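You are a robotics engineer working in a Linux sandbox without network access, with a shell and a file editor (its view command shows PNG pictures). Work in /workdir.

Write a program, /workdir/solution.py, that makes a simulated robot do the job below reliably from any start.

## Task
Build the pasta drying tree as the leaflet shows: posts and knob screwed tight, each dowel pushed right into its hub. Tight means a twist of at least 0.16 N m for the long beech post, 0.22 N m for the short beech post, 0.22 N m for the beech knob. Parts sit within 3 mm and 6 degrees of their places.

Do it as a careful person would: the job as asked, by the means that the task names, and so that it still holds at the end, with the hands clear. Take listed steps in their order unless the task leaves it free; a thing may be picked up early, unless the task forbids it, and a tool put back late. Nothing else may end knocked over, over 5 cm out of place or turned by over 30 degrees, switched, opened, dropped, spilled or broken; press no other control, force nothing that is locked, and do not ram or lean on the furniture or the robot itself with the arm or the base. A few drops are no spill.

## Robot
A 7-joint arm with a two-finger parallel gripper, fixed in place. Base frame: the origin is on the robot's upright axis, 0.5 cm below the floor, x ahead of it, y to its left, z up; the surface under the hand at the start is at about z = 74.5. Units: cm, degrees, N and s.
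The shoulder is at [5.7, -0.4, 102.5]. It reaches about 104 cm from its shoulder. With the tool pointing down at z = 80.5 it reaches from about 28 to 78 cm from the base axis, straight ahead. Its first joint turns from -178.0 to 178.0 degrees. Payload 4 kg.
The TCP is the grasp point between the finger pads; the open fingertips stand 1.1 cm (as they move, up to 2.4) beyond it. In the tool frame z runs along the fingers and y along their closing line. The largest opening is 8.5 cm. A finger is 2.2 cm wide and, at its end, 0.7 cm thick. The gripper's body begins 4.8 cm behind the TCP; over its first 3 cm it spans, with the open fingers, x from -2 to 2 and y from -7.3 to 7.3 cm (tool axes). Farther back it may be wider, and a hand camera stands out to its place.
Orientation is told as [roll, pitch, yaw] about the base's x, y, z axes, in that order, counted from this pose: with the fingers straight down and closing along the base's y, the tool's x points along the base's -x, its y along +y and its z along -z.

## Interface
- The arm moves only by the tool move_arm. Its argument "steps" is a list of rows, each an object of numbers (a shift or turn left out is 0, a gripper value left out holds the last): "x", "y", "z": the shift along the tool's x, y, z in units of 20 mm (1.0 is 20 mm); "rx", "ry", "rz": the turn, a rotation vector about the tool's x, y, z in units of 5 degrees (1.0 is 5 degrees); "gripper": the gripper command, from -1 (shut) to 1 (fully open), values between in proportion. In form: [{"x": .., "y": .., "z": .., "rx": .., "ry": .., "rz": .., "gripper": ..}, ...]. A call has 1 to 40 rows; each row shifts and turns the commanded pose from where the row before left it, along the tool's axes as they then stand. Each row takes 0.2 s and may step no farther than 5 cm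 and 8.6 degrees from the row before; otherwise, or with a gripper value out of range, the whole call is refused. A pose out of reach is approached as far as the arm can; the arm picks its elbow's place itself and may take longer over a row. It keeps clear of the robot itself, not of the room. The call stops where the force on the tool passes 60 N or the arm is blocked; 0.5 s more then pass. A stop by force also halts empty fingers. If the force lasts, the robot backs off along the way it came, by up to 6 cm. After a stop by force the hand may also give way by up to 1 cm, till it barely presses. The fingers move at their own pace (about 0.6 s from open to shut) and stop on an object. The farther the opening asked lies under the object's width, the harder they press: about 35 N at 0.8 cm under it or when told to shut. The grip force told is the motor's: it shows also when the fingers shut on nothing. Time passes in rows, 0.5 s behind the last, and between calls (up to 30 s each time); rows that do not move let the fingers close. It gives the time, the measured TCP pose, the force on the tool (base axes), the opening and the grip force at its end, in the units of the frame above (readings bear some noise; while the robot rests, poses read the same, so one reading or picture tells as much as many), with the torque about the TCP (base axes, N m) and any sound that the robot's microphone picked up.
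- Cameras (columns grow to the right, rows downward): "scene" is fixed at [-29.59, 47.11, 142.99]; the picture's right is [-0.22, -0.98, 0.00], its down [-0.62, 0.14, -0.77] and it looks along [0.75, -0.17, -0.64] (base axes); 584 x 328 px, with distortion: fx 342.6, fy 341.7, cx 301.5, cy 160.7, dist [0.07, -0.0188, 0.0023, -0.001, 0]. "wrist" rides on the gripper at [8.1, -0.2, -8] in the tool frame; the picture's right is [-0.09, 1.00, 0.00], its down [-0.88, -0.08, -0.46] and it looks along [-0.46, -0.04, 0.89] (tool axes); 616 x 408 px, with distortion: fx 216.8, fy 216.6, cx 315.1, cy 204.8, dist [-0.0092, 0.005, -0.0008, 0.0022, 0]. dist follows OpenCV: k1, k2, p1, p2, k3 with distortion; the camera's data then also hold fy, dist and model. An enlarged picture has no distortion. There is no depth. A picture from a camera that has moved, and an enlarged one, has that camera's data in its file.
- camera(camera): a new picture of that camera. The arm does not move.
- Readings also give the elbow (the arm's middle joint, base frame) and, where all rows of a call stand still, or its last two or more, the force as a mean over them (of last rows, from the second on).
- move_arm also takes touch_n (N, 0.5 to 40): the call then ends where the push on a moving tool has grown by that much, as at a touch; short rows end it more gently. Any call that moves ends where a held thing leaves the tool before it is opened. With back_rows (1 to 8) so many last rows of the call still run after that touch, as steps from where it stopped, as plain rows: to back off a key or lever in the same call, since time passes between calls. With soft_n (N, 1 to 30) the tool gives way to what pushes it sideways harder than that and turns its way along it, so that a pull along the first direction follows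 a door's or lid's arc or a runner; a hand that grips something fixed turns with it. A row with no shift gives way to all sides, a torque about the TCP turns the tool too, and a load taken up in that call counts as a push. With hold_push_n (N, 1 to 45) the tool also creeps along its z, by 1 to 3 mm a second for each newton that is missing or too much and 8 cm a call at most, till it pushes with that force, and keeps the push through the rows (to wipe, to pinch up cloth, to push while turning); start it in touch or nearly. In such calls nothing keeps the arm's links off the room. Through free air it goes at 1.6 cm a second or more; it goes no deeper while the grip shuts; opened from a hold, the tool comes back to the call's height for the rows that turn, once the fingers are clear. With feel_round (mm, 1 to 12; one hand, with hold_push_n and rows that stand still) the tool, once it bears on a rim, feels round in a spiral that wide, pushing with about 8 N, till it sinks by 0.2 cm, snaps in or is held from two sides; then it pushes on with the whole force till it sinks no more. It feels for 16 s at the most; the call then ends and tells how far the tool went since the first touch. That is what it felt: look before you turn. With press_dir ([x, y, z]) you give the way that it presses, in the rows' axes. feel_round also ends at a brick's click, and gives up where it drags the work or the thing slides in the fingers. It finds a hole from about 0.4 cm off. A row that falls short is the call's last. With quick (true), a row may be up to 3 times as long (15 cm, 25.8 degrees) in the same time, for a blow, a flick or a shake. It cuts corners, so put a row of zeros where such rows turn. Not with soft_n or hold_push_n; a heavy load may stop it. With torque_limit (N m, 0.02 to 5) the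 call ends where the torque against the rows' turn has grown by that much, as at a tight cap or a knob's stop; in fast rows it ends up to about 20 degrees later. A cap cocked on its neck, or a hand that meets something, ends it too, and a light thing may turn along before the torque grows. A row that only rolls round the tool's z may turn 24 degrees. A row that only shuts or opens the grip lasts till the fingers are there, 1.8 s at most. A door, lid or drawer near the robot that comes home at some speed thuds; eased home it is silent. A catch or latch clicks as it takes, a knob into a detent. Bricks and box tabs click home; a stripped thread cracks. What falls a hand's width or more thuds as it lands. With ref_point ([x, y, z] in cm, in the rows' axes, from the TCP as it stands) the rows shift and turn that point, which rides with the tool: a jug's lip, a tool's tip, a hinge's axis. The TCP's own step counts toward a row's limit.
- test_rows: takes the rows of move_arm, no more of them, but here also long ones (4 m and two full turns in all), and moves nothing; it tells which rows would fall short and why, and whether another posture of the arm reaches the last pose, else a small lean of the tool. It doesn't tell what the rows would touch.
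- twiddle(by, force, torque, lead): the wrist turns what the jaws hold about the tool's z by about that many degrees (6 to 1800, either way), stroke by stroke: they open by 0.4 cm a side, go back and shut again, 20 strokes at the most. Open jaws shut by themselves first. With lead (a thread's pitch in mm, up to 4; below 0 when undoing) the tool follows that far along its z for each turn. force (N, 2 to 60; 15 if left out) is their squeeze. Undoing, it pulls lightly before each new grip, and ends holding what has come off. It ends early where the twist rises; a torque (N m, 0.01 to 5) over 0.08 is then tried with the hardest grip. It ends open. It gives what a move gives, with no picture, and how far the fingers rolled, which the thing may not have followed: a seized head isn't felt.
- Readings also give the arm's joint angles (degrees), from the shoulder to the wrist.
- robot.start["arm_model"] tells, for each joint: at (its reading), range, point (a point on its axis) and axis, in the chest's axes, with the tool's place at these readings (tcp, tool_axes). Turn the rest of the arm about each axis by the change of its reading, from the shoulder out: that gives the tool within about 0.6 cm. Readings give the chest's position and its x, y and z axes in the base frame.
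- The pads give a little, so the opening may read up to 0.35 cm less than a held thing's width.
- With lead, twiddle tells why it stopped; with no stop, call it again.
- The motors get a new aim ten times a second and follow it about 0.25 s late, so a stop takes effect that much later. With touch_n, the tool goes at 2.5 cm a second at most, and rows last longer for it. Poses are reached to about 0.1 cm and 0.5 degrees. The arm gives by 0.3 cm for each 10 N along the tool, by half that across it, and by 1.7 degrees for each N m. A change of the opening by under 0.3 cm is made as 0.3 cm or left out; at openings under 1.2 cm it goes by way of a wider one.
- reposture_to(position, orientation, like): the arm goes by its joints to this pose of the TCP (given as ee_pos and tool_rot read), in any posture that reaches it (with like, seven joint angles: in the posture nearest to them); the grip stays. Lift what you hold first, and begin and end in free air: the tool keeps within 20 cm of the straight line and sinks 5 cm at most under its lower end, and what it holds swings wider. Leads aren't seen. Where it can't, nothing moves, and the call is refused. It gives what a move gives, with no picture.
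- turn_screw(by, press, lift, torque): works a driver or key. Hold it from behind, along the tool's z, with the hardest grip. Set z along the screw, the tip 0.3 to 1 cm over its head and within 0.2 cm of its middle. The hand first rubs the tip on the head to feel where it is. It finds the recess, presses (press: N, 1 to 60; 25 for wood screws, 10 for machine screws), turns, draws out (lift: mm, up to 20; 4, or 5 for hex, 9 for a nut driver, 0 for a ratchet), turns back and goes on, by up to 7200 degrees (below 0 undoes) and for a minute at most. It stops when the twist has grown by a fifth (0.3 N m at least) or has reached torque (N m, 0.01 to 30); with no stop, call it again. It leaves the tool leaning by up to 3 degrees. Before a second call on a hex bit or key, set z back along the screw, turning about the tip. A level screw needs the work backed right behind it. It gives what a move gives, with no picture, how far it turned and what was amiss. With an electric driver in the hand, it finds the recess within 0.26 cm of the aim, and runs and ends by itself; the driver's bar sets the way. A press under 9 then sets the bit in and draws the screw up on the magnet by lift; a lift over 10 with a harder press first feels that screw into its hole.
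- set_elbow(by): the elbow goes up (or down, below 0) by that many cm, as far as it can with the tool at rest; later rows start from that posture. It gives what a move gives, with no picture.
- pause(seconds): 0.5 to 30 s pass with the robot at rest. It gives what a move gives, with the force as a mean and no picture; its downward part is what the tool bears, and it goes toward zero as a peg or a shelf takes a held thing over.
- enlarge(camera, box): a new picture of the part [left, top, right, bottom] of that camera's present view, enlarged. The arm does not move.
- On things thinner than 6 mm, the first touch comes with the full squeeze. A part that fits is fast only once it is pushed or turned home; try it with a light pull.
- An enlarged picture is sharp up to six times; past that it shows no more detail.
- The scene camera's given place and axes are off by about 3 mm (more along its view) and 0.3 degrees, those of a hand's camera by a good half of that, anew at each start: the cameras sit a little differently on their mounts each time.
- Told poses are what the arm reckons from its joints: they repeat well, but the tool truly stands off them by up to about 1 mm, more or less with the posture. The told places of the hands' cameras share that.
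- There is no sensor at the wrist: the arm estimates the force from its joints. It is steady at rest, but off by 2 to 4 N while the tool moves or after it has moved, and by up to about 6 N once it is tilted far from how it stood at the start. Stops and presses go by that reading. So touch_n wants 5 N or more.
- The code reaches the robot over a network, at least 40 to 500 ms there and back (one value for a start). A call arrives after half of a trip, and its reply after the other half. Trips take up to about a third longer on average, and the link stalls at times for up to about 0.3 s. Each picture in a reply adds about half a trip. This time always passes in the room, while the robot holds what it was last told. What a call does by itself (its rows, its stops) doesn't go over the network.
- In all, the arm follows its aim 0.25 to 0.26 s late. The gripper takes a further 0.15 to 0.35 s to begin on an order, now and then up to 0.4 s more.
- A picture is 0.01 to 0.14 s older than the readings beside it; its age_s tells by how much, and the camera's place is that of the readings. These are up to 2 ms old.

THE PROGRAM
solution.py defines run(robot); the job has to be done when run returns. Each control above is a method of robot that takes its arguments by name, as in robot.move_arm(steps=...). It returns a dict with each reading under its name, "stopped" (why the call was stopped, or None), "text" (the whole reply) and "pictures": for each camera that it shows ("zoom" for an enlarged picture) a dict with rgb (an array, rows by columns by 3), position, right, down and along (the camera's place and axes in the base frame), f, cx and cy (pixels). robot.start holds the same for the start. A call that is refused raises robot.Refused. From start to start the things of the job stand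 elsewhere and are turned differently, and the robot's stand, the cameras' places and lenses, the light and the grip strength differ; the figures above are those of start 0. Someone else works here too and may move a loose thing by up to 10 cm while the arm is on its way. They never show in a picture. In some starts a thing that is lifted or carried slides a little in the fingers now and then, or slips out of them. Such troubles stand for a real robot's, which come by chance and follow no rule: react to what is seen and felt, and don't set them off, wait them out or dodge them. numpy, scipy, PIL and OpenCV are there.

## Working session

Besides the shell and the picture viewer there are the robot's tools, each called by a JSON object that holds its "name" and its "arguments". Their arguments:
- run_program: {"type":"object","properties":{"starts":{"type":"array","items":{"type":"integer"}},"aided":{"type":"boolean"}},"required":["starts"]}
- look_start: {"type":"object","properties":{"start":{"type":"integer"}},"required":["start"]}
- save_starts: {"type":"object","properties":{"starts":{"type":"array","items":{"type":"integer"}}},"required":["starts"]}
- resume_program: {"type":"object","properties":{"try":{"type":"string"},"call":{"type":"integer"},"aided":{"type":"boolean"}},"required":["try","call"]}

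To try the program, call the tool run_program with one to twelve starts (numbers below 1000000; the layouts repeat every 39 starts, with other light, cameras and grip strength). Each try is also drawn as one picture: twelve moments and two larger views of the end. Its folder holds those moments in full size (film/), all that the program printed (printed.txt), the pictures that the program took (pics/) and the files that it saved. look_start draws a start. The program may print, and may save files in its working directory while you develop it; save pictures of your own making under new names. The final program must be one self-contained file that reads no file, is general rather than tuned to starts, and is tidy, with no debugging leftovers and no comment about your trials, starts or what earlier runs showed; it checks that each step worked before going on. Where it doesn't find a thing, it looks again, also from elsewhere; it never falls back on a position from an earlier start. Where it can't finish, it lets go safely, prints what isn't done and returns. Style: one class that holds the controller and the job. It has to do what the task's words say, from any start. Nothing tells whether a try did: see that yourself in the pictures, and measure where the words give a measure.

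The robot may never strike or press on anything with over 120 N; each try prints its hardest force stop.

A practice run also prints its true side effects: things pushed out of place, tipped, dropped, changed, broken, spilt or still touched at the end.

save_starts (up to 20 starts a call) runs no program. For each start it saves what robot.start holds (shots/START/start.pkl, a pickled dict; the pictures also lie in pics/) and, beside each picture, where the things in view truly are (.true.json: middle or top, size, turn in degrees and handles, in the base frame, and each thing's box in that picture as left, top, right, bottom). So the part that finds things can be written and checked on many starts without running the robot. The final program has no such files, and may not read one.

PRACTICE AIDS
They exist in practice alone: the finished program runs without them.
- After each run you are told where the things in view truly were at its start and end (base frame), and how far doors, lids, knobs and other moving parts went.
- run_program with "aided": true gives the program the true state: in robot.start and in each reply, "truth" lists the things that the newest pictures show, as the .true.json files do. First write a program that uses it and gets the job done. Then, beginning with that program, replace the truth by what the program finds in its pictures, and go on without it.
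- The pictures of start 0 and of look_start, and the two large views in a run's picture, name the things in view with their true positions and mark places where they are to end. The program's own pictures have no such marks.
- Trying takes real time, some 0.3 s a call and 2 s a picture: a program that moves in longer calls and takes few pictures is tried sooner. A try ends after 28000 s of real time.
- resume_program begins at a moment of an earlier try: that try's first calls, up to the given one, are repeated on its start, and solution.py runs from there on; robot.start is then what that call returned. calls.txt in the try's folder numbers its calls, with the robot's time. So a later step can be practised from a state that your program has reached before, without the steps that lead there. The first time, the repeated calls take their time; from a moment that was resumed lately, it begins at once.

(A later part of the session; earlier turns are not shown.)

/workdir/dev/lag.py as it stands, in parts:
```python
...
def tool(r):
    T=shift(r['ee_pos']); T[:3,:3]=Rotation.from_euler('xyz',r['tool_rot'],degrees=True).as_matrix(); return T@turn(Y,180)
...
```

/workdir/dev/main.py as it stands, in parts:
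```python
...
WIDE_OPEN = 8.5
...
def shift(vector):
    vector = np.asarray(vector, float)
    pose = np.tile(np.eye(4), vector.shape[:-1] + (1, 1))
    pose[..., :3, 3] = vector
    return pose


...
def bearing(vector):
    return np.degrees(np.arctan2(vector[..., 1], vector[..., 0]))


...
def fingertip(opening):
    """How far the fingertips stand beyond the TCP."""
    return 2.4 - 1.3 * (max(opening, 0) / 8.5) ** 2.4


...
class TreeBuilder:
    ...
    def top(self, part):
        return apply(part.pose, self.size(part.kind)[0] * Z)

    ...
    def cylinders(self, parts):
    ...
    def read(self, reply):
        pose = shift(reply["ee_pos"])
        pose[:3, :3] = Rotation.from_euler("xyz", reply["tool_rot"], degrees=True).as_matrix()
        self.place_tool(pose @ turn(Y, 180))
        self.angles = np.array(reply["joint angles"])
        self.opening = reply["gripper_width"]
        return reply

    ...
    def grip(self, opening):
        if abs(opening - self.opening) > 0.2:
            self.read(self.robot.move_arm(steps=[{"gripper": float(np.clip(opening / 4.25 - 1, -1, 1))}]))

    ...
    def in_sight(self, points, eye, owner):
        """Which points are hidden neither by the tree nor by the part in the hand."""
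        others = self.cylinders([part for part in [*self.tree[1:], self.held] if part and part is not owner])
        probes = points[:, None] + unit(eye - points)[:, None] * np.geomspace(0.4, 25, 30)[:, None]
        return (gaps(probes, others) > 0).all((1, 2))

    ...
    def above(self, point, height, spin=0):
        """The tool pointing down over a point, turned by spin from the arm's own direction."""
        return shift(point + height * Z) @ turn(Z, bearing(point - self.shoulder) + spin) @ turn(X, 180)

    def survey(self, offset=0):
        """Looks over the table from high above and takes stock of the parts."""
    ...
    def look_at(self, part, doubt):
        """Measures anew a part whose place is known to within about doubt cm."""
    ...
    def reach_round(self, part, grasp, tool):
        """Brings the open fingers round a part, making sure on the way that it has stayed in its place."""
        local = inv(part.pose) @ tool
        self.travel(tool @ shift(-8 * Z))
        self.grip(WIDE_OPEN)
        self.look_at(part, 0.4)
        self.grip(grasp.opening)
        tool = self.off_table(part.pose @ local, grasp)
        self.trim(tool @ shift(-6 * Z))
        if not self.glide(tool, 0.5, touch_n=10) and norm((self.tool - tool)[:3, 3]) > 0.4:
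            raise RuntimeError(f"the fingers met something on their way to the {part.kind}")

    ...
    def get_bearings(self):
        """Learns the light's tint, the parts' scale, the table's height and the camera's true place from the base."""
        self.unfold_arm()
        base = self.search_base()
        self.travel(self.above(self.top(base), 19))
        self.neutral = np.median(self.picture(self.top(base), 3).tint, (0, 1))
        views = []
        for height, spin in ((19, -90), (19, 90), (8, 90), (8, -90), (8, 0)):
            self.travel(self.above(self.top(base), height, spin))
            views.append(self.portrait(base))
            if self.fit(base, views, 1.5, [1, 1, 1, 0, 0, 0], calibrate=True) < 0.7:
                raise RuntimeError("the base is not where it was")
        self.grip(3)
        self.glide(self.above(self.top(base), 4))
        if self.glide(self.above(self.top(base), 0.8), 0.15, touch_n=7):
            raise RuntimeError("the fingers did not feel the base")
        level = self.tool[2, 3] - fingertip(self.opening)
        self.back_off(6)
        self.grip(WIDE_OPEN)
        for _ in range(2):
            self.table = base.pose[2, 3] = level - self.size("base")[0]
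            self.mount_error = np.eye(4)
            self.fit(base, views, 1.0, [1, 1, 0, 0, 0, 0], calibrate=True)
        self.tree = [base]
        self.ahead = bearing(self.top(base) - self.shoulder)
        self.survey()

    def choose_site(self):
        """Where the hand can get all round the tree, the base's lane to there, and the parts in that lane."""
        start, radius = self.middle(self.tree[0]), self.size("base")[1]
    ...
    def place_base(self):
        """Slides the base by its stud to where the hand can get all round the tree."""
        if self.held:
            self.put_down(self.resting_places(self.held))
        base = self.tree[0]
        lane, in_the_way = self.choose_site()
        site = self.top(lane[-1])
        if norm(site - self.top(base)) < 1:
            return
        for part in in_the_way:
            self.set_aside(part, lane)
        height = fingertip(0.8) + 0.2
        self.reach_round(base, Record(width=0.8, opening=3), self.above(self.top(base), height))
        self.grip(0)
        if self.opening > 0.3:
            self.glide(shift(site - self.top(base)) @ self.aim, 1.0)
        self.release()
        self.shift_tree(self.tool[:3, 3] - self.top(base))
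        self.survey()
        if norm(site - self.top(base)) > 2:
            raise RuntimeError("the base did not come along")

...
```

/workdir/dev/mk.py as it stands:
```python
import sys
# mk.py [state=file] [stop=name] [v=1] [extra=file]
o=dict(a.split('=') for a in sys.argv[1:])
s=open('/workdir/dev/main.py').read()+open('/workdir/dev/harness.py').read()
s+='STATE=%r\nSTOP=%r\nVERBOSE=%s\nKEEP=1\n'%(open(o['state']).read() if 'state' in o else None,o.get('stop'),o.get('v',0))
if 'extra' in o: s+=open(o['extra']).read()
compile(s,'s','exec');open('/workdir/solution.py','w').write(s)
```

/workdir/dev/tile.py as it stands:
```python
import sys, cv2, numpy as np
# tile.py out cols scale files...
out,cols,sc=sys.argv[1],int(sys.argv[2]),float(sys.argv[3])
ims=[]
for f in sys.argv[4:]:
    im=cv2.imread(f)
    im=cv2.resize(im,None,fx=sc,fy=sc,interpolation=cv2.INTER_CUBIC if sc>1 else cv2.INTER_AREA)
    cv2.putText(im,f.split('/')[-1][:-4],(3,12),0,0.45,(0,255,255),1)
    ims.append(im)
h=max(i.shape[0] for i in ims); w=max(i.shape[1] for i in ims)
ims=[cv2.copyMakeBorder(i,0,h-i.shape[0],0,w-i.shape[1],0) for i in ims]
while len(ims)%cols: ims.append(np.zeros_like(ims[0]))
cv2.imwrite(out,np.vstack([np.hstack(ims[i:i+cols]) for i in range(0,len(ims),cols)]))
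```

```bash
cd /workdir && grep . runs/021_start0/printed.txt | cut -c1-200; for k in 24 4; do grep . runs/021_start$k/printed.txt | cut -c1-260 | head -14; done
```

```text
== get_bearings call 0 t 0 real 0
   #2 t7 set_elbow [ 59.96   3.1  115.48] F [-0.  0.  1.] q [-16  19 -29  70  12  73  -8] ['out of reach, approached as far as the arm can: row 1']
   #3 t9 at [ 60.    3.1 115.5] off [0.03 0.   0.03] [-0.  -0.1  0.1] q [-16  19 -29  70  12  73  -8] [ 3 16  0 71  0 73  0]
   #4 t9 fit base 0.99 d [-0.01  0.36  0.3 ] [0. 0. 0.] ERR [-0.08 -0.27  0.29] tilt 0/0.0 S 1.052/1.071
   #5 t14 at [48.6 42.2 96.1] off [-0.09 -0.06  0.01] [-0.2  0.1 -0.1] q [ 31  48 -34  56  25  82 -14] [45 44  0 57  0 79  0]
   #7 t18 at [48.7 42.2 96.2] off [ 0.    0.01 -0.05] [ 0.1 -0.  -0. ] q [ 38  45 -15  56  11  80 -96] [ 45  44   0  57   0  79 -90]
   #8 t18 fit base 1.00 d [0.   0.37 0.1 ] [0. 0. 0.] ERR [-0.08  0.09  0.39] tilt 0/0.0 S 1.054/1.071
   #9 t25 at [48.7 42.5 96.1] off [-0.04 -0.08  0.15] [-0.3  0.1  0.2] q [ 26  52 -52  55  38  86  69] [45 44  0 57  0 79 90]
   #10 t25 fit base 1.00 d [ 0.11 -0.04  0.23] [0. 0. 0.] ERR [0.03 0.05 0.6 ] tilt 0/0.0 S 1.046/1.071
   #11 t27 set_elbow [48.73 42.57 96.16] F [-0.  1.  1.] q [ 34  46 -25  56  18  81  80] ['out of reach, approached as far as the arm can: row 1']
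   #12 t29 at [48.8 42.5 85.3] off [-0.01 -0.05  0.09] [ 0.2 -0.  -0.2] q [ 35  52 -22  65  19  66  79] [45 50  0 66  0 65 90]
   #13 t29 fit base 0.99 d [ 0.   -0.   -0.52] [0. 0. 0.] ERR [0.03 0.05 0.12] tilt 0/0.0 S 1.068/1.071
   #14 t36 at [48.8 42.5 84.9] off [-0.01  0.03  0.08] [-0.1  0.1 -0.2] q [ 54  50  20  67 -17  66 -79] [ 45  50   0  66   0  64 -90]
   #15 t36 fit base 0.99 d [-0.    0.01 -0.05] [0. 0. 0.] ERR [0.03 0.06 0.07] tilt 0/0.0 S 1.071/1.071
   #16 t40 at [48.8 42.6 84.9] off [-0.   -0.03  0.03] [-0.3 -0.1 -0.1] q [44 50 -1 66  1 64 -1] [45 50  0 66  0 64  0]
   #17 t40 fit base 0.99 d [-0.   -0.01  0.02] [0. 0. 0.] ERR [0.03 0.06 0.1 ] tilt 0/0.0 S 1.071/1.071
   #20 t49 move_arm [48.82 42.49 79.23] F [1. 0. 3.] q [44 54 -1 69  1 57  0] ["stopped in row 17: the force on the tool changed by as much as was asked; the commanded pose now lies on the row's line,
   #22 t52 fit base 0.99 d [-0.  0.  0.] [0. 0. 0.] ERR [0.03 0.06 0.1 ] tilt 0/0.0 S 1.069/1.071
   #22 t52 fit base 0.99 d [-0. -0.  0.] [0. 0. 0.] ERR [0.03 0.06 0.1 ] tilt 0/0.0 S 1.069/1.071
   #23 t56 at [ 57.2  17.4 115.6] off [ 0.06 -0.01  0.02] [ 0.  -0.   0.2] q [22 16  5 71 -2 73  1] [19 16  0 70  0 73  0]
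   #25 t59 at [ 44.3  38.  115.6] off [-0.03  0.01  0.01] [-0.1 -0.3 -0.2] q [40 17 -6 70  2 73 -1] [45 16  0 70  0 73  0]
   #27 t63 at [ 23.7  51.  115.6] off [-0.03 -0.01 -0.02] [ 0.1 -0.1  0. ] q [ 59  17 -17  70   7  73  -4] [71 16  0 71  0 73  0]
   #28 t63 fit base 0.96 d [0.19 0.22 0.  ] [0. 0. 0.] ERR [0.07 0.17 0.1 ] tilt 0/0.0 S 1.069/1.071
   #28 t63 survey 16 missing {}
== place_base call 28 t 63 real 52
   #29 t76 at [48.8 42.6 87.5] off [ 0.02 -0.07  0.04] [0.2 0.1 0.1] q [42 48 -5 64  4 67 -2] [45 48  0 65  0 67  0]
   #30 t76 fit base 1.00 d [-0.02 -0.01 -0.03] [0. 0. 0.] ERR [0.01 0.04 0.07] tilt 0/0.0 S 1.069/1.071
   #32 t80 trim off [ 0.03  0.06 -0.01] [-0.1 -0.3  0.1]
   #35 t88 move_arm [43.45 32.49 79.63] F [-1.  0.  1.] q [37 42 -5 95  5 43  0] ['stopped in row 14: the held thing left the tool; the commanded pose is now the measured one']
   #38 t95 at [ 57.1  17.5 115.6] off [ 0.02 -0.05 -0.01] [-0.1 -0.   0. ] q [19 16  1 71  0 73  0] [19 16  0 71  0 73  0]
   #40 t98 at [ 44.3  38.1 115.6] off [-0.03 -0.02 -0.  ] [ 0.3 -0.   0.1] q [ 38  17 -10  70   4  73  -2] [45 16  0 71  0 73  0]
   #42 t101 at [ 23.7  51.  115.5] off [-0.07 -0.02  0.07] [-0.3 -0.1  0. ] q [ 57  18 -21  70   8  73  -6] [71 16  0 71  0 73  0]
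   #43 t101 fit base 0.96 d [-0.07 -0.07  0.  ] [0. 0. 0.] ERR [0.1  0.17 0.1 ] tilt 0/0.0 S 1.069/1.071
   #43 t101 survey 16 missing {}
Trouble: the base did not come along.
   #47 t116 at [ 14.6  53.3 115.6] off [-0.03 -0.01 -0.01] [-0.   0.1 -0.2] q [ 64  18 -25  70  10  73  -7] [81 16  0 71  0 72  0]
   #49 t120 at [ 37.1  44.2 115.6] off [ 0.05 -0.   -0.04] [-0.   0.3  0.1] q [ 44  17 -15  70   6  72  -4] [55 16  0 71  0 72  0]
   #51 t123 at [ 53.3  26.1 115.6] off [ 0.03 -0.08  0.02] [-0.  -0.  -0.2] q [25 16 -5 70  2 73 -1] [29 16  0 71  0 73  0]
   #52 t123 fit base 0.99 d [-0.04 -0.07  0.  ] [0. 0. 0.] ERR [0.13 0.18 0.1 ] tilt 0/0.0 S 1.069/1.071
   #52 t123 survey 16 missing {}
   #53 t134 at [45.2 35.4 87.5] off [-0.12 -0.06  0.06] [ 0.1 -0.4  0.2] q [38 39 -6 83  5 58 -4] [42 39  0 83  0 58  0]
   #54 t134 fit base 1.00 d [-0.07 -0.12 -0.01] [0. 0. 0.] ERR [0.03 0.05 0.09] tilt 0/0.0 S 1.069/1.071
   #56 t138 trim off [-0.01  0.13  0.01] [-0.3 -0.1 -0.3]
   #62 t154 at [ 57.1  17.5 115.6] off [ 0.03 -0.03 -0.03] [-0.2  0.1 -0.3] q [18 16 -1 71  1 72  0] [19 16  0 71  0 73  0]
   #64 t157 at [ 44.3  38.1 115.6] off [ 0.02 -0.07  0.  ] [ 0.2 -0.1 -0.2] q [ 36  17 -12  70   4  73  -3] [45 16  0 70  0 73  0]
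   #66 t160 at [ 23.7  51.  115.6] off [-0.01  0.   -0.04] [-0.1  0.4  0. ] q [ 56  17 -22  71   9  72  -6] [71 16  0 71  0 72  0]
   #67 t160 fit base 0.98 d [-0.23 -0.61  0.  ] [0. 0. 0.] ERR [0.04 0.13 0.1 ] tilt 0/0.0 S 1.069/1.071
   #67 t160 survey 16 missing {}
== stack_longpost call 67 t 160 real 126
   #67 t160 plan long post [34.7 57.2 76.5] ('cost 0.40', 1, [50, 77, 0, 28, -26, 92, -55])
   #68 t172 at [38.7 55.  84.3] off [0.01 0.04 0.03] [0. 0. 0.] q [ 45  74 -12  22 -14 101 -59] [ 47  74   0  22 -26 102 -57]
   #70 t174 fit long post 0.81 d [ 0.01 -0.04  0.04] [ 0.   0.1 -0.1] ERR [-0.07  0.02  0.11] tilt 91/91.1
   #72 t178 trim off [ 0.04  0.07 -0.01] [ 0.   0.2 -0.1]
   #74 t181 fit long post 0.69 d [-0.05 -0.    0.  ] [-0. -0. -0.] ERR [-0.12  0.02  0.12] tilt 91/91.1
   #76 t186 took long post 2.76 2.78 34.3
   #77 t190 at [44.2 21.5 87.2] off [ 0.03  0.04 -0.1 ] [ 0.  -0.  -0.1] q [ 20  30 -14 102   9  48   1] [ 29  29   0 103   0  48   9]
   #78 t190 fit base 0.91 d [-0.08 -0.17  0.01] [0. 0. 0.] ERR [-0.03 -0.04  0.11] tilt 0/0.0 S 1.069/1.071
   #79 t196 at [43.3 30.9 88.2] off [-0.01 -0.07  0.06] [-0.  -0.1 -0.1] q [  76   64   30   64   20   93 -129] [  63   62    0   63   40  101 -143]
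   #80 t196 fit long post 0.48 d [ 0.04 -0.01  0.01] [0.  0.2 0. ] ERR [-0.06  0.15 -0.15] tilt 0/0.1
   #81 t199 trim off [ 0.03  0.03 -0.03] [-0.1  0.1  0. ]
   #82 t200 trim off [0.01 0.   0.01] [-0.   0.1 -0. ]
   #83 t203 move_arm [43.19 31.06 85.2 ] F [0. 4. 5.] q [  76   67   29   64   19   91 -131] ["stopped in row 14: the force on the tool changed by as much as was asked; the commanded pose now lies on 
   #83 t203 SET long post [0.   0.08 0.32] F [0.5, 3.5, 5.2]
   #86 t215 at [43.7 29.8 98.2] off [-0.01  0.17  0.07] [ 0.1 -0.2  0.4] q [38 26  0 84  0 70  0] [38 26  0 84  0 70  0]
   #88 t217 fit long post 0.94 d [ 0.01 -0.    0.36] [0. 0. 0.] ERR [-0.02 -0.04  0.  ] tilt 0/0.0
   #89 t218 at [43.6 29.9 98.3] off [-0.04  0.02  0.06] [ 0.4  0.2 -0.1] q [38 26 -1 84  0 69  0] [38 26  0 84  0 69  1]
   #90 t218 fit long post 0.94 d [-0.01  0.03  0.38] [0. 0. 0.] ERR [-0.03 -0.01  0.03] tilt 0/0.0
   #92 t222 trim off [ 0.01  0.01 -0.08] [-0.3  0.1 -0.1]
   #94 t293 twiddle [43.61 30.   90.33] F [-0. -0.  1.] q [  66   36   44   93  -28   62 -156] ['fingers rolled: 900.0', 'strokes: 6']
   #95 t330 twiddle [43.52 30.   90.33] F [0. 0. 2.] q [ 48  32  15  92 -10  58 -39] ['fingers rolled: 223.0', 'strokes: 4', 'stopped: the twist at the wrist rose to the torque asked for']
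   #96 t343 twiddle [43.49 30.03 90.34] F [0. 1. 2.] q [ 49  32  17  92 -11  58 -46] ['fingers rolled: 1.0', 'strokes: 2', 'stopped: the twist at the wrist rose to the torque asked for']
== stack_greenhub call 98 t 346 real 254
   #98 t346 plan green hub [28.7 37.9 76.1] ('cost 0.05', 0, [59, 41, 0, 107, 0, 32, 1])
   #99 t351 at [28.7 37.8 84.5] off [-0.04  0.06  0.08] [ 0.  -0.3  0.2] q [ 57  32  -2 104   2  44   0] [ 59  32   0 104   0  44   1]
   #101 t352 fit green hub 0.91 d [-0.06 -0.08  0.05] [ 0.  0. -0.] ERR [0.04 0.03 0.13] tilt 0/0.0
   #102 t355 trim off [ 0.01 -0.06 -0.05] [-0.2  0.2 -0.2]
   #104 t358 fit green hub 0.92 d [-0.02  0.02 -0.02] [ 0.  0. -0.] ERR [0.02 0.05 0.11] tilt 0/0.0
   #106 t363 took green hub 6.28 6.28 35.0
   #107 t367 at [ 44.   21.5 100.1] off [-0.01 -0.1  -0.06] [-0.2  0.3 -0.1] q [35 19  8 91 -2 69 12] [30 19  0 91  0 69  9]
   #108 t367 fit long post 0.94 d [-0.03 -0.02  0.  ] [0. 0. 0.] ERR [-0.06 -0.03  0.05] tilt 0/0.0
   #109 t370 at [43.6 30.  98.6] off [ 0.05 -0.02 -0.08] [-0.1  0.1  0. ] q [42 26  5 84 -2 70  4] [39 26  0 84  0 70  1]
   #110 t370 fit green hub 0.93 d [-0.02 -0.   -0.03] [ 0.  0. -0.] ERR [-0.01  0.01  0.12] tilt 0/0.2
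   #111 t372 trim off [-0.04 -0.06 -0.01] [-0.1  0.1  0. ]
   #112 t373 trim off [-0.03  0.08 -0.05] [ 0.3 -0.2  0. ]
   #113 t381 move_arm [43.65 30.   92.58] F [-0.  0.  3.] q [41 30  4 90 -3 61  4] ["stopped in row 35: the force on the tool changed by as much as was asked; the commanded pose now lies on the row's 
   #113 t381 SET green hub [ 0.05 -0.    0.16] F [-0.4, 0.5, 3.2]
   #116 t386 at [ 43.5  30.  101.3] off [-0.04 -0.05  0.03] [-0.4 -0.2 -0.1] q [42 25  5 81 -2 75  2] [39 25  0 80  0 75  0]
   #118 t387 fit green hub 0.95 d [0.05 0.02 0.12] [0. 0. 0.] ERR [-0.01 -0.    0.11] tilt 0/0.0
END calls 118 t 387 real 288 mount [-0.03 -0.14 -0.17] [ 0.04 -0.03 -0.01] [-0.01 -0.04]
== get_bearings call 0 t 0 real 0
   #2 t8 set_elbow [ 59.85  -3.71 115.56] F [ 2. -0.  1.] q [146 -19 139  72  16  73  -9] ['out of reach, approached as far as the arm can: row 1']
   #3 t16 reposture_to [ 59.94  -3.74 115.47] F [ 2. -1.  0.] q [-4 16  1 72  0 71  0] []
   #4 t17 at [ 59.8  -3.8 115.5] off [-0.05  0.03  0.  ] [-0.2 -0.2 -0.1] q [-3 16  1 71  0 72  0] [-4 16  0 71  0 72  0]
   #5 t17 fit base 0.91 d [-0.11  0.77  0.13] [0. 0. 0.] ERR [ 0.58  0.62 -0.17] tilt 0/0.0 S 0.939/1.012
   #6 t22 at [53.6 40.3 95.7] off [ 0.   -0.07 -0.03] [0.2 0.  0.2] q [ 36  48 -10  49   7  83  -4] [40 48  0 50  0 83  0]
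   #8 t27 at [53.7 40.2 95.8] off [ 0.02  0.03 -0.09] [-0.  -0.1 -0.5] q [ 43  48   9  50  -6  83 -86] [ 40  48   0  50   0  83 -89]
   #9 t27 fit base 1.00 d [-0.35 -0.77  0.48] [0. 0. 0.] ERR [ 0.23 -0.15  0.38] tilt 0/0.0 S 0.981/1.012
   #10 t34 at [53.3 39.5 96.3] off [0.06 0.04 0.01] [-0.1 -0.   0.2] q [ 29  49 -28  51  21  84  79] [40 46  0 52  0 82 90]
   #11 t34 fit base 1.00 d [-0.2   0.14 -0.5 ] [0. 0. 0.] ERR [ 0.04 -0.02 -0.09] tilt 0/0.0 S 0.999/1.012
   #12 t37 at [53.1 39.6 84.8] off [-0.01 -0.01  0.02] [ 0.1 -0.1  0. ] q [ 28  55 -28  62  24  69  76] [40 52  0 63  0 66 90]
   #13 t37 fit base 0.99 d [-0.   -0.02 -0.19] [0. 0. 0.] ERR [ 0.03 -0.03 -0.26] tilt 0/0.0 S 1.006/1.012
   #14 t44 at [53.1 39.6 84.6] off [-0.03  0.04  0.06] [-0.   0.1  0. ] q [ 46  52  14  64 -12  66 -83] [ 40  52   0  63   0  65 -90]
   #15 t44 fit base 0.98 d [0.   0.02 0.02] [0. 0. 0.] ERR [ 0.04 -0.01 -0.24] tilt 0/0.0 S 1.006/1.012
== get_bearings call 0 t 0 real 0
   #2 t6 set_elbow [ 46.75  35.4  115.54] F [ 0.  0. -1.] q [49 16 12 71 -4 73  3] ['out of reach, approached as far as the arm can: row 1']
   #3 t8 at [ 46.8  35.4 115.5] off [-0.   -0.01 -0.03] [ 0.  -0.1 -0. ] q [49 16 12 71 -4 73  3] [41 16  0 71  0 73  0]
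   #4 t8 fit base 0.99 d [ 0.05  0.62 -0.07] [0. 0. 0.] ERR [0.   0.3  0.34] tilt 0/0.0 S 0.948/0.947
   #5 t11 at [50.3 51.8 95.5] off [0.02 0.06 0.04] [-0.   0.1  0. ] q [51 61  8 22 -7 97  2] [49 61  0 22  0 97  0]
   #7 t15 at [50.3 51.9 95.5] off [ 0.   -0.1   0.03] [ 0.3  0.2 -0.3] q [ 53  61  17  23 -15  97 -86] [ 50  61   0  22   0  96 -90]
   #8 t15 fit base 0.99 d [ 0.19 -0.35 -0.11] [0. 0. 0.] ERR [ 0.19 -0.05  0.23] tilt 0/0.0 S 0.948/0.947
   #9 t21 at [50.4 51.7 95.5] off [ 0.08 -0.   -0.14] [-0.1  0.1  0. ] q [48 62 -4 22  4 97 89] [49 61  0 22  0 97 90]
   #10 t21 fit base 1.00 d [-0.18  0.02 -0.32] [0. 0. 0.] ERR [ 0.01 -0.03 -0.08] tilt 0/0.0 S 0.958/0.947
   #11 t23 at [51.9 53.5 84.1] off [-0.01 -0.01  0.  ] [-0.   0.1  0.2] q [49 69 -1 27  1 85 90] [49 69  0 27  0 85 90]
   #12 t23 fit base 1.00 d [-0.02 -0.02  0.25] [0. 0. 0.] ERR [-0.01 -0.05  0.16] tilt 0/0.0 S 0.948/0.947
   #13 t30 at [51.9 53.5 84.4] off [-0.02 -0.09 -0.11] [-0.1 -0.1 -0. ] q [ 53  69  19  26 -18  87 -85] [ 49  69   0  25   0  86 -90]
   #14 t30 fit base 0.99 d [-0.   -0.    0.02] [0. 0. 0.] ERR [-0.02 -0.05  0.18] tilt 0/0.0 S 0.947/0.947
   #15 t34 at [52.  53.4 84.4] off [ 0.03  0.09 -0.04] [-0.1 -0.2  0.3] q [ 51  69  10  26 -10  86   2] [49 69  0 26  0 86  0]
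```

```bash
cd /workdir && for k in 24 4; do grep . runs/021_start$k/printed.txt | cut -c1-200 | tail -9; done; grep . runs/021_start3/printed.txt | grep -v " at \[\|trim off" | cut -c1-170 | sed -n 8,60p; grep -h "row's line" runs/021_start0/calls.txt | head -2 | cut -c1-600; head -c 600 runs/021_start0/calls.txt; python dev/tile.py view/a.png 3 0.8 runs/021_start0/o07[048]* runs/021_start0/o080* runs/021_start0/o108* runs/021_start0/o110*
```

```text
    self.set_aside(part, lane)
    ~~~~~~~~~~~~~~^^^^^^^^^^^^
  File "solution.py", line 820, in set_aside
    goals = self.resting_places(part, lane)
  File "solution.py", line 805, in resting_places
    return lying + [shift([*spot[:2], self.table])] * ("dowel" not in part.kind and part.pose[2, 2] > 0.7)
                   ~~~~~~~~~~~~~~~~~~~~~~~~~~~~~~~~~^~~~~~~~~~~~~~~~~~~~~~~~~~~~~~~~~~~~~~~~~~~~~~~~~~~~~~
TypeError: can't multiply sequence by non-int of type 'numpy.bool'
END calls 28 t 72 real 54 mount [ 0.07  0.15 -0.26] [-0.11 -0.04 -0.02] [0.1  0.02]
    self.set_aside(part, lane)
    ~~~~~~~~~~~~~~^^^^^^^^^^^^
  File "solution.py", line 820, in set_aside
    goals = self.resting_places(part, lane)
  File "solution.py", line 805, in resting_places
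    return lying + [shift([*spot[:2], self.table])] * ("dowel" not in part.kind and part.pose[2, 2] > 0.7)
                   ~~~~~~~~~~~~~~~~~~~~~~~~~~~~~~~~~^~~~~~~~~~~~~~~~~~~~~~~~~~~~~~~~~~~~~~~~~~~~~~~~~~~~~~
TypeError: can't multiply sequence by non-int of type 'numpy.bool'
END calls 27 t 55 real 43 mount [0.12 0.06 0.2 ] [-0.04  0.05 -0.  ] [0.02 0.01]
   #10 t18 fit base 1.00 d [ 0.11 -0.08  0.23] [0. 0. 0.] ERR [ 0.12 -0.29  0.83] tilt 0/0.0 S 1.001/1.035
   #12 t24 fit base 1.00 d [-0.05  0.23 -0.5 ] [0. 0. 0.] ERR [ 0.06 -0.06  0.36] tilt 0/0.0 S 1.018/1.035
   #13 t26 set_elbow [42.58  4.98 96.14] F [-1.  1. -2.] q [-10  15 -21 107   6  59  83] ['out of reach, approached as far as the arm can: row 1']
   #15 t28 fit base 1.00 d [-0.    0.01 -0.44] [0. 0. 0.] ERR [ 0.06 -0.06 -0.06] tilt 0/0.0 S 1.035/1.035
   #17 t35 fit base 1.00 d [ 0.01  0.   -0.01] [0. 0. 0.] ERR [ 0.07 -0.05 -0.07] tilt 0/0.0 S 1.036/1.035
   #19 t39 fit base 0.99 d [-0.  0.  0.] [0. 0. 0.] ERR [ 0.06 -0.05 -0.07] tilt 0/0.0 S 1.036/1.035
   #22 t46 move_arm [42.6   5.3  78.64] F [-1.  0.  0.] q [ 12  33   5 121  -6  26   6] ["stopped in row 15: the force on the tool changed by as much as was asked; the co
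   #24 t50 fit base 0.99 d [0. 0. 0.] [0. 0. 0.] ERR [ 0.06 -0.05  0.03] tilt 0/0.0 S 1.034/1.035
   #24 t50 fit base 0.99 d [-0.  0.  0.] [0. 0. 0.] ERR [ 0.06 -0.05  0.03] tilt 0/0.0 S 1.034/1.035
   #30 t60 fit base 0.94 d [-0.37  0.56  0.  ] [0. 0. 0.] ERR [ 0.02 -0.04  0.03] tilt 0/0.0 S 1.034/1.035
   #30 t60 survey 16 missing {}
== place_base call 30 t 60 real 52
   #32 t72 fit base 1.00 d [-0.01 -0.01 -0.03] [0. 0. 0.] ERR [ 0.05 -0.06  0.  ] tilt 0/0.0 S 1.034/1.035
   #45 t95 fit base 0.95 d [-0.16  0.4   0.  ] [0. 0. 0.] ERR [ 0.02 -0.01  0.03] tilt 0/0.0 S 1.034/1.035
   #45 t95 survey 16 missing {}
== stack_longpost call 45 t 95 real 78
   #45 t95 plan long post [54.1 20.8 76. ] ('cost 0.35', 1, [4, 51, 0, 93, -44, 48, -52])
   #48 t110 fit long post 0.73 d [-0.01 -0.13  0.04] [0.2 0.  0.1] ERR [0.07 0.   0.13] tilt 91/91.2
   #52 t116 fit long post 0.60 d [-0.01  0.05  0.  ] [-0. -0. -0.] ERR [0.06 0.05 0.14] tilt 91/91.2
   #54 t120 took long post 2.69 2.69 28.6
   #56 t125 fit base 0.97 d [ 0.04  0.04 -0.01] [0. 0. 0.] ERR [0.06 0.03 0.02] tilt 0/0.0 S 1.034/1.035
   #58 t132 fit long post 0.77 d [ 0.06 -0.02 -0.  ] [ 0.   0.2 -0. ] ERR [ 0.06 -0.19 -0.05] tilt 0/0.3
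   #61 t138 move_arm [45.92  3.18 84.31] F [-2.  2.  0.] q [-40  64 -33  82 -14  81 136] ["stopped in row 13: the force on the tool changed by as much as was asked; the c
   #61 t138 SET long post [ 0.01 -0.1   0.32] F [-2.3, 1.5, 0.2]
   #66 t150 fit long post 0.94 d [-0.1 -0.   0.2] [0. 0. 0.] ERR [-0.04 -0.07 -0.12] tilt 0/0.0
   #68 t152 fit long post 0.95 d [0.02 0.02 0.28] [0. 0. 0.] ERR [-0.02 -0.06 -0.05] tilt 0/0.0
   #72 t224 twiddle [45.48  4.19 89.1 ] F [-1.  0.  0.] q [  44   31   55  111  -32   55 -148] ['fingers rolled: 900.0', 'strokes: 6']
   #73 t263 twiddle [45.47  4.18 89.07] F [0. 0. 0.] q [ 21  24  21 110 -12  48 -26] ['fingers rolled: 259.0', 'strokes: 4', 'stopped: the twist at the wrist rose to the 
   #74 t276 twiddle [45.45  4.2  89.07] F [-2.  0. -0.] q [ 22  24  22 110 -12  48 -33] ['fingers rolled: 1.0', 'strokes: 2', 'stopped: the twist at the wrist rose to the
== stack_greenhub call 76 t 279 real 201
   #76 t279 plan green hub [ 41.7 -15.7  75.5] ('cost 0.19', 0, [-24, 38, 0, 117, 0, 24, -1])
   #79 t285 fit green hub 0.97 d [-0.    0.02  0.07] [0. 0. 0.] ERR [ 0.05 -0.02  0.19] tilt 0/0.0
   #83 t291 fit green hub 0.99 d [-0.01  0.02 -0.  ] [0. 0. 0.] ERR [0.04 0.   0.19] tilt 0/0.0
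   #85 t295 took green hub 6.09 6.08 29.2
   #87 t298 fit long post 0.95 d [ 0.06  0.01 -0.02] [0. 0. 0.] ERR [ 0.04 -0.04  0.06] tilt 0/0.0
   #89 t300 fit green hub 0.95 d [ 0.03 -0.04 -0.04] [ 0.1  0.3 -0. ] ERR [ 0.05 -0.06  0.14] tilt 0/0.2
   #92 t310 move_arm [45.49  4.22 91.39] F [-2. -0.  1.] q [ 18  21  16 108  -7  52   6] ["stopped in row 31: the force on the tool changed by as much as was asked; the c
   #92 t310 SET green hub [ 0.08 -0.    0.15] F [-2.3, -0.4, 1.4]
   #97 t316 fit green hub 0.99 d [ 0.06 -0.01  0.06] [0. 0. 0.] ERR [-0.   -0.05  0.08] tilt 0/0.0
END calls 97 t 316 real 229 mount [ 0.05  0.02 -0.1 ] [ 0.   -0.01 -0.01] [0.01 0.04]
1 6.4 s move_arm
2 7.4 s set_elbow
3 9.0 s move_arm
4 9.2 s enlarge
5 13.5 s move_arm
6 13.8 s enlarge
7 17.8 s move_arm
8 18.1 s enlarge
9 24.7 s move_arm
10 25.0 s enlarge
11 27.1 s set_elbow
12 29.1 s move_arm
13 29.4 s enlarge
14 36.1 s move_arm
15 36.3 s enlarge
16 40.5 s move_arm
17 40.7 s enlarge
18 42.6 s move_arm
19 44.4 s move_arm
20 48.6 s move_arm
21 50.6 s move_arm
22 52.2 s move_arm
23 56.1 s move_arm
24 56.3 s enlarge
25 59.4 s move_arm
26 59.5 s enlarge
27 62.6 s move_arm
28 62.8 s enlarge
29 75.6 s move_arm
30 75.9 s enlarge
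31 77.5 s move_arm
32 79.7 s move_arm
33 83.4 s move
```

View /workdir/view/a.png

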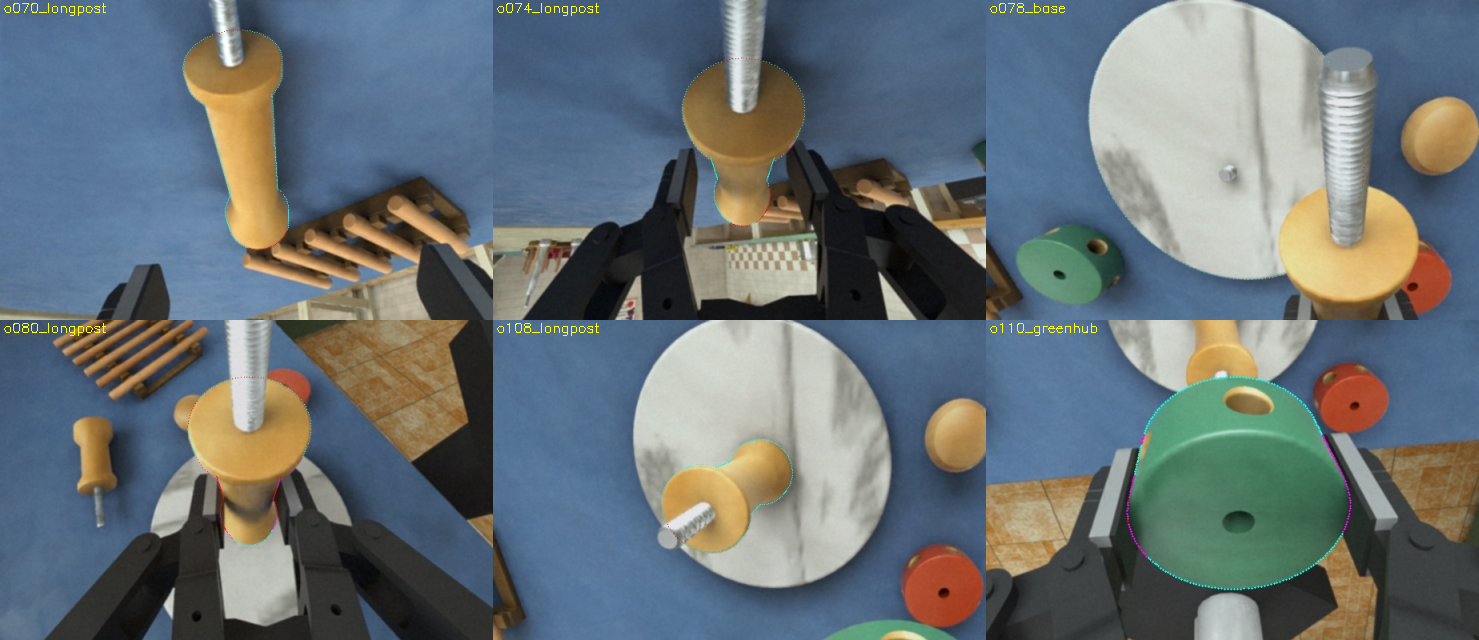

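```bash
cd /workdir && cat > dev/ed.py <<'E'
def edit(*pairs, f='/workdir/dev/main.py'):
    s=open(f).read()
    for a,b in zip(pairs[::2],pairs[1::2]):
        assert s.count(a)==1,(s.count(a),a)
        s=s.replace(a,b)
    compile(s,f,'exec');open(f,'w').write(s)
def method(name,new,f='/workdir/dev/main.py'):
    import re
    s=open(f).read();a=s.index('    def %s('%name);m=re.search(r'\n\n(    def |    @|    # ---|\ndef )',s[a:])
    s=s[:a]+new.strip('\n')+s[a+m.start():] if new else s[:a]+s[a+m.start()+2:]
    compile(s,f,'exec');open(f,'w').write(s)
E
python - <<'E'
import sys;sys.path.insert(0,'dev');from ed import *
edit('''        return lying + [shift([*spot[:2], self.table])] * ("dowel" not in part.kind and part.pose[2, 2] > 0.7)
''','''        standing = [shift([*spot[:2], self.table])]
        return standing if part.pose[2, 2] > 0.9 else lying if slender else lying + standing
''',
'''        level = self.tool[2, 3] - fingertip(self.opening)''','''        level = self.tool[2, 3] - fingertip(self.opening) - 0.1''',
'''        self.reach_round(base, Record(width=0.8, opening=3), self.above(self.top(base), height))
''','''        spin = (bearing(site - self.top(base)) - bearing(self.top(base) - self.shoulder)) % 180 - 90
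        self.reach_round(base, Record(width=0.8, opening=3), self.above(self.top(base), height, spin))
''',
'''        self.survey()
        if norm(site - self.top(base)) > 2:
            raise RuntimeError("the base did not come along")
''','''        self.grip(WIDE_OPEN)
        self.look_at(base, 0.6)
        if norm(site - self.top(base)) > 2:
            raise RuntimeError("the base did not come along")
''',
'''        """Which points are hidden neither by the tree nor by the part in the hand."""
        others = self.cylinders([part for part in [*self.tree[1:], self.held] if part and part is not owner])
''','''        """Which points of a part are hidden neither by the tree, by the part in the hand nor by its own stud."""
        others = self.cylinders([part for part in [*self.tree[1:], self.held] if part and part is not owner])
        others = np.vstack([others, self.cylinders([owner])[1:]])
''')
E
python dev/mk.py stop=add_branch_shortdowel_greenhub_1
```

```text
(no output)
```

{"name": "run_program", "arguments": {"starts": [30,24,4,3], "aided": true}}

```text
start 30: the program ran to its end; ended at 1072 s after 349 calls; force stops 0; side effects: none; picture: runs/022_start30/film.png
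truly, at the start (base frame, cm): marble base middle [49.1, 55.1, 74.7], turned 62.0 degrees; green hub middle [46.9, 28.0, 74.4], turned -69.0 degrees; short dowel middle [25.1, 74.8, 74.9], turned -65.0 degrees; short dowel middle [26.4, 72.1, 74.9], turned -65.0 degrees; short dowel middle [27.7, 69.4, 74.9], turned -65.0 degrees; short dowel middle [29.0, 66.7, 74.9], turned -65.0 degrees; short dowel middle [30.2, 64.0, 74.9], turned -65.0 degrees; red hub middle [24.8, 45.7, 74.4], turned -139.0 degrees; long dowel middle [58.1, 19.5, 74.9], turned -25.0 degrees; long dowel middle [60.8, 18.3, 74.9], turned -25.0 degrees; long dowel middle [63.3, 17.1, 74.9], turned -25.0 degrees; long dowel middle [66.2, 15.8, 74.9], turned -25.0 degrees; long dowel middle [68.9, 14.5, 74.9], turned -25.0 degrees; long dowel middle [71.6, 13.3, 74.9], turned -25.0 degrees; long beech post middle [34.4, 41.5, 80.7], turned -49.0 degrees; short beech post middle [60.2, 38.9, 74.7], turned -84.0 degrees
truly, at the end (base frame, cm): marble base middle [35.5, 38.2, 74.7], turned 54.0 degrees; green hub middle [35.5, 38.3, 88.1], turned -60.0 degrees; short dowel middle [25.0, 74.9, 74.9], turned 115.0 degrees; short dowel middle [26.3, 72.3, 74.9], turned -65.0 degrees; short dowel middle [27.6, 69.4, 74.9], turned -65.0 degrees; short dowel middle [28.9, 66.7, 74.9], turned -65.0 degrees; short dowel middle [20.1, 47.1, 73.6], turned -30.0 degrees; red hub middle [35.5, 38.2, 97.7], turned 160.0 degrees; long dowel middle [58.1, 19.5, 74.9], turned -25.0 degrees; long dowel middle [60.8, 18.3, 74.9], turned -25.0 degrees; long dowel middle [63.3, 17.1, 74.9], turned -25.0 degrees; long dowel middle [66.2, 15.8, 74.9], turned -25.0 degrees; long dowel middle [68.9, 14.5, 74.9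], turned -25.0 degrees; long dowel middle [71.6, 13.3, 74.9], turned -25.0 degrees; long beech post middle [35.5, 38.2, 82.7], turned 48.0 degrees; short beech post middle [35.5, 38.2, 94.7], turned 57.0 degrees

start 24: the program ran to its end; ended at 1128 s after 332 calls; force stops 0; side effects: none; picture: runs/022_start24/film.png
truly, at the start (base frame, cm): marble base middle [53.1, 39.6, 76.4], turned -67.0 degrees; green hub middle [30.0, 26.7, 76.1], turned -44.0 degrees; short dowel middle [14.2, 60.5, 76.7], turned -57.0 degrees; short dowel middle [16.0, 57.8, 76.7], turned -57.0 degrees; short dowel middle [17.7, 55.1, 76.7], turned -57.0 degrees; short dowel middle [19.5, 52.4, 76.7], turned -57.0 degrees; short dowel middle [21.2, 49.7, 76.7], turned -57.0 degrees; red hub middle [55.3, 20.1, 76.1], turned -24.0 degrees; long dowel middle [58.5, 10.3, 76.7], turned -37.0 degrees; long dowel middle [61.2, 8.2, 76.7], turned -37.0 degrees; long dowel middle [63.7, 6.4, 76.7], turned -37.0 degrees; long dowel middle [66.4, 4.3, 76.7], turned -37.0 degrees; long dowel middle [68.8, 2.5, 76.7], turned -37.0 degrees; long dowel middle [71.4, 0.6, 76.7], turned -37.0 degrees; long beech post middle [38.9, 50.4, 76.5], turned -114.0 degrees; short beech post middle [64.6, 24.3, 76.4], turned -45.0 degrees
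truly, at the end (base frame, cm): marble base middle [44.4, 29.3, 76.4], turned -76.0 degrees; green hub middle [44.4, 29.4, 90.9], turned -60.0 degrees; short dowel middle [14.0, 60.5, 76.7], turned -56.0 degrees; short dowel middle [15.9, 57.7, 76.7], turned -56.0 degrees; short dowel middle [17.8, 54.9, 76.7], turned -56.0 degrees; short dowel middle [19.5, 52.2, 76.7], turned -56.0 degrees; short dowel middle [28.0, 38.3, 75.3], turned -30.0 degrees; red hub middle [44.4, 29.3, 101.4], turned 1.0 degrees; long dowel middle [58.5, 10.3, 76.7], turned -37.0 degrees; long dowel middle [61.2, 8.2, 76.7], turned -37.0 degrees; long dowel middle [63.7, 6.4, 76.7], turned -37.0 degrees; long dowel middle [66.4, 4.3, 76.7], turned -37.0 degrees; long dowel middle [68.8, 2.5, 76.7], turned -37.0 degrees; long dowel middle [71.4, 0.6, 76.7], turned -37.0 degrees; long beech post middle [44.4, 29.3, 85.1], turned 39.0 degrees; short beech post middle [44.4, 29.3, 98.1], turned 8.0 degrees

start 4: the program ran to its end; ended at 1128 s after 356 calls; force stops 0; side effects: none; picture: runs/022_start4/film.png
truly, at the start (base frame, cm): marble base middle [51.9, 53.5, 75.7], turned -175.0 degrees; green hub middle [43.1, 26.5, 75.4], turned -40.0 degrees; short dowel middle [13.9, 57.0, 76.0], turned -8.0 degrees; short dowel middle [16.9, 56.6, 76.0], turned -8.0 degrees; short dowel middle [19.9, 56.1, 76.0], turned -8.0 degrees; short dowel middle [22.9, 55.7, 76.0], turned -8.0 degrees; short dowel middle [25.9, 55.3, 76.0], turned -8.0 degrees; red hub middle [30.2, 36.5, 75.4], turned 135.0 degrees; long dowel middle [67.7, 27.2, 76.0], turned -63.0 degrees; long dowel middle [69.1, 24.5, 76.0], turned -63.0 degrees; long dowel middle [70.5, 21.8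, 76.0], turned -63.0 degrees; long dowel middle [71.9, 19.1, 76.0], turned -63.0 degrees; long dowel middle [73.3, 16.4, 76.0], turned -63.0 degrees; long dowel middle [74.6, 13.9, 76.0], turned -63.0 degrees; long beech post middle [37.3, 73.3, 75.8], turned 98.0 degrees; short beech post middle [65.0, 45.2, 75.7], turned 78.0 degrees
truly, at the end (base frame, cm): marble base middle [44.0, 30.7, 75.7], turned 147.0 degrees; green hub middle [44.0, 30.7, 89.4], turned -48.0 degrees; short dowel middle [15.9, 56.7, 76.5], turned -8.0 degrees; short dowel middle [16.9, 56.6, 76.0], turned -8.0 degrees; short dowel middle [19.8, 56.2, 76.0], turned -9.0 degrees; short dowel middle [22.8, 55.7, 76.0], turned -9.0 degrees; short dowel middle [36.9, 47.1, 74.6], turned -30.0 degrees; red hub middle [44.0, 30.6, 99.1], turned 129.0 degrees; long dowel middle [67.7, 27.2, 76.0], turned -63.0 degrees; long dowel middle [69.1, 24.5, 76.0], turned -63.0 degrees; long dowel middle [70.5, 21.8, 76.0], turned -63.0 degrees; long dowel middle [71.9, 19.1, 76.0], turned -63.0 degrees; long dowel middle [73.3, 16.4, 76.0], turned -63.0 degrees; long dowel middle [74.6, 13.9, 76.0], turned -63.0 degrees; long beech post middle [44.0, 30.7, 83.9], turned 106.0 degrees; short beech post middle [44.0, 30.7, 96.0], turned 130.0 degrees

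start 3: the program ran to its end; ended at 1084 s after 333 calls; force stops 1, the hardest at 60 N; side effects: none; picture: runs/022_start3/film.png
truly, at the start (base frame, cm): marble base middle [42.5, 5.3, 75.8], turned 177.0 degrees; green hub middle [41.6, -15.7, 75.4], turned -101.0 degrees; short dowel middle [51.2, 44.9, 76.1], turned -88.0 degrees; short dowel middle [51.3, 41.6, 76.1], turned -88.0 degrees; short dowel middle [51.5, 38.3, 76.1], turned -88.0 degrees; short dowel middle [51.6, 35.0, 76.1], turned -88.0 degrees; short dowel middle [51.7, 31.6, 76.1], turned -88.0 degrees; red hub middle [44.9, 18.7, 75.4], turned -86.0 degrees; long dowel middle [55.6, -25.9, 76.1], turned -112.0 degrees; long dowel middle [54.4, -28.9, 76.1], turned -112.0 degrees; long dowel middle [53.1, -32.0, 76.1], turned -112.0 degrees; long dowel middle [51.9, -35.1, 76.1], turned -112.0 degrees; long dowel middle [50.6, -38.1, 76.1], turned -112.0 degrees; long dowel middle [49.4, -41.2, 76.1], turned -112.0 degrees; long beech post middle [54.4, 18.7, 75.8], turned -81.0 degrees; short beech post middle [53.8, -10.1, 75.8], turned 26.0 degrees
truly, at the end (base frame, cm): marble base middle [45.9, 4.2, 75.8], turned 179.0 degrees; green hub middle [45.9, 4.3, 90.7], turned -71.0 degrees; short dowel middle [51.3, 44.9, 76.1], turned -88.0 degrees; short dowel middle [51.4, 41.6, 76.1], turned -88.0 degrees; short dowel middle [51.5, 38.4, 76.1], turned -88.0 degrees; short dowel middle [63.3, -4.8, 74.6], turned -91.0 degrees; short dowel middle [34.2, 37.2, 74.6], turned -2.0 degrees; red hub middle [45.9, 4.2, 101.3], turned -135.0 degrees; long dowel middle [55.6, -25.9, 76.1], turned -112.0 degrees; long dowel middle [54.4, -28.9, 76.1], turned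 -112.0 degrees; long dowel middle [53.1, -32.0, 76.1], turned -112.0 degrees; long dowel middle [51.9, -35.1, 76.1], turned -112.0 degrees; long dowel middle [50.6, -38.1, 76.1], turned -112.0 degrees; long dowel middle [49.4, -41.2, 76.1], turned -112.0 degrees; long beech post middle [45.9, 4.2, 84.7], turned -158.0 degrees; short beech post middle [45.9, 4.2, 98.0], turned 168.0 degrees
```

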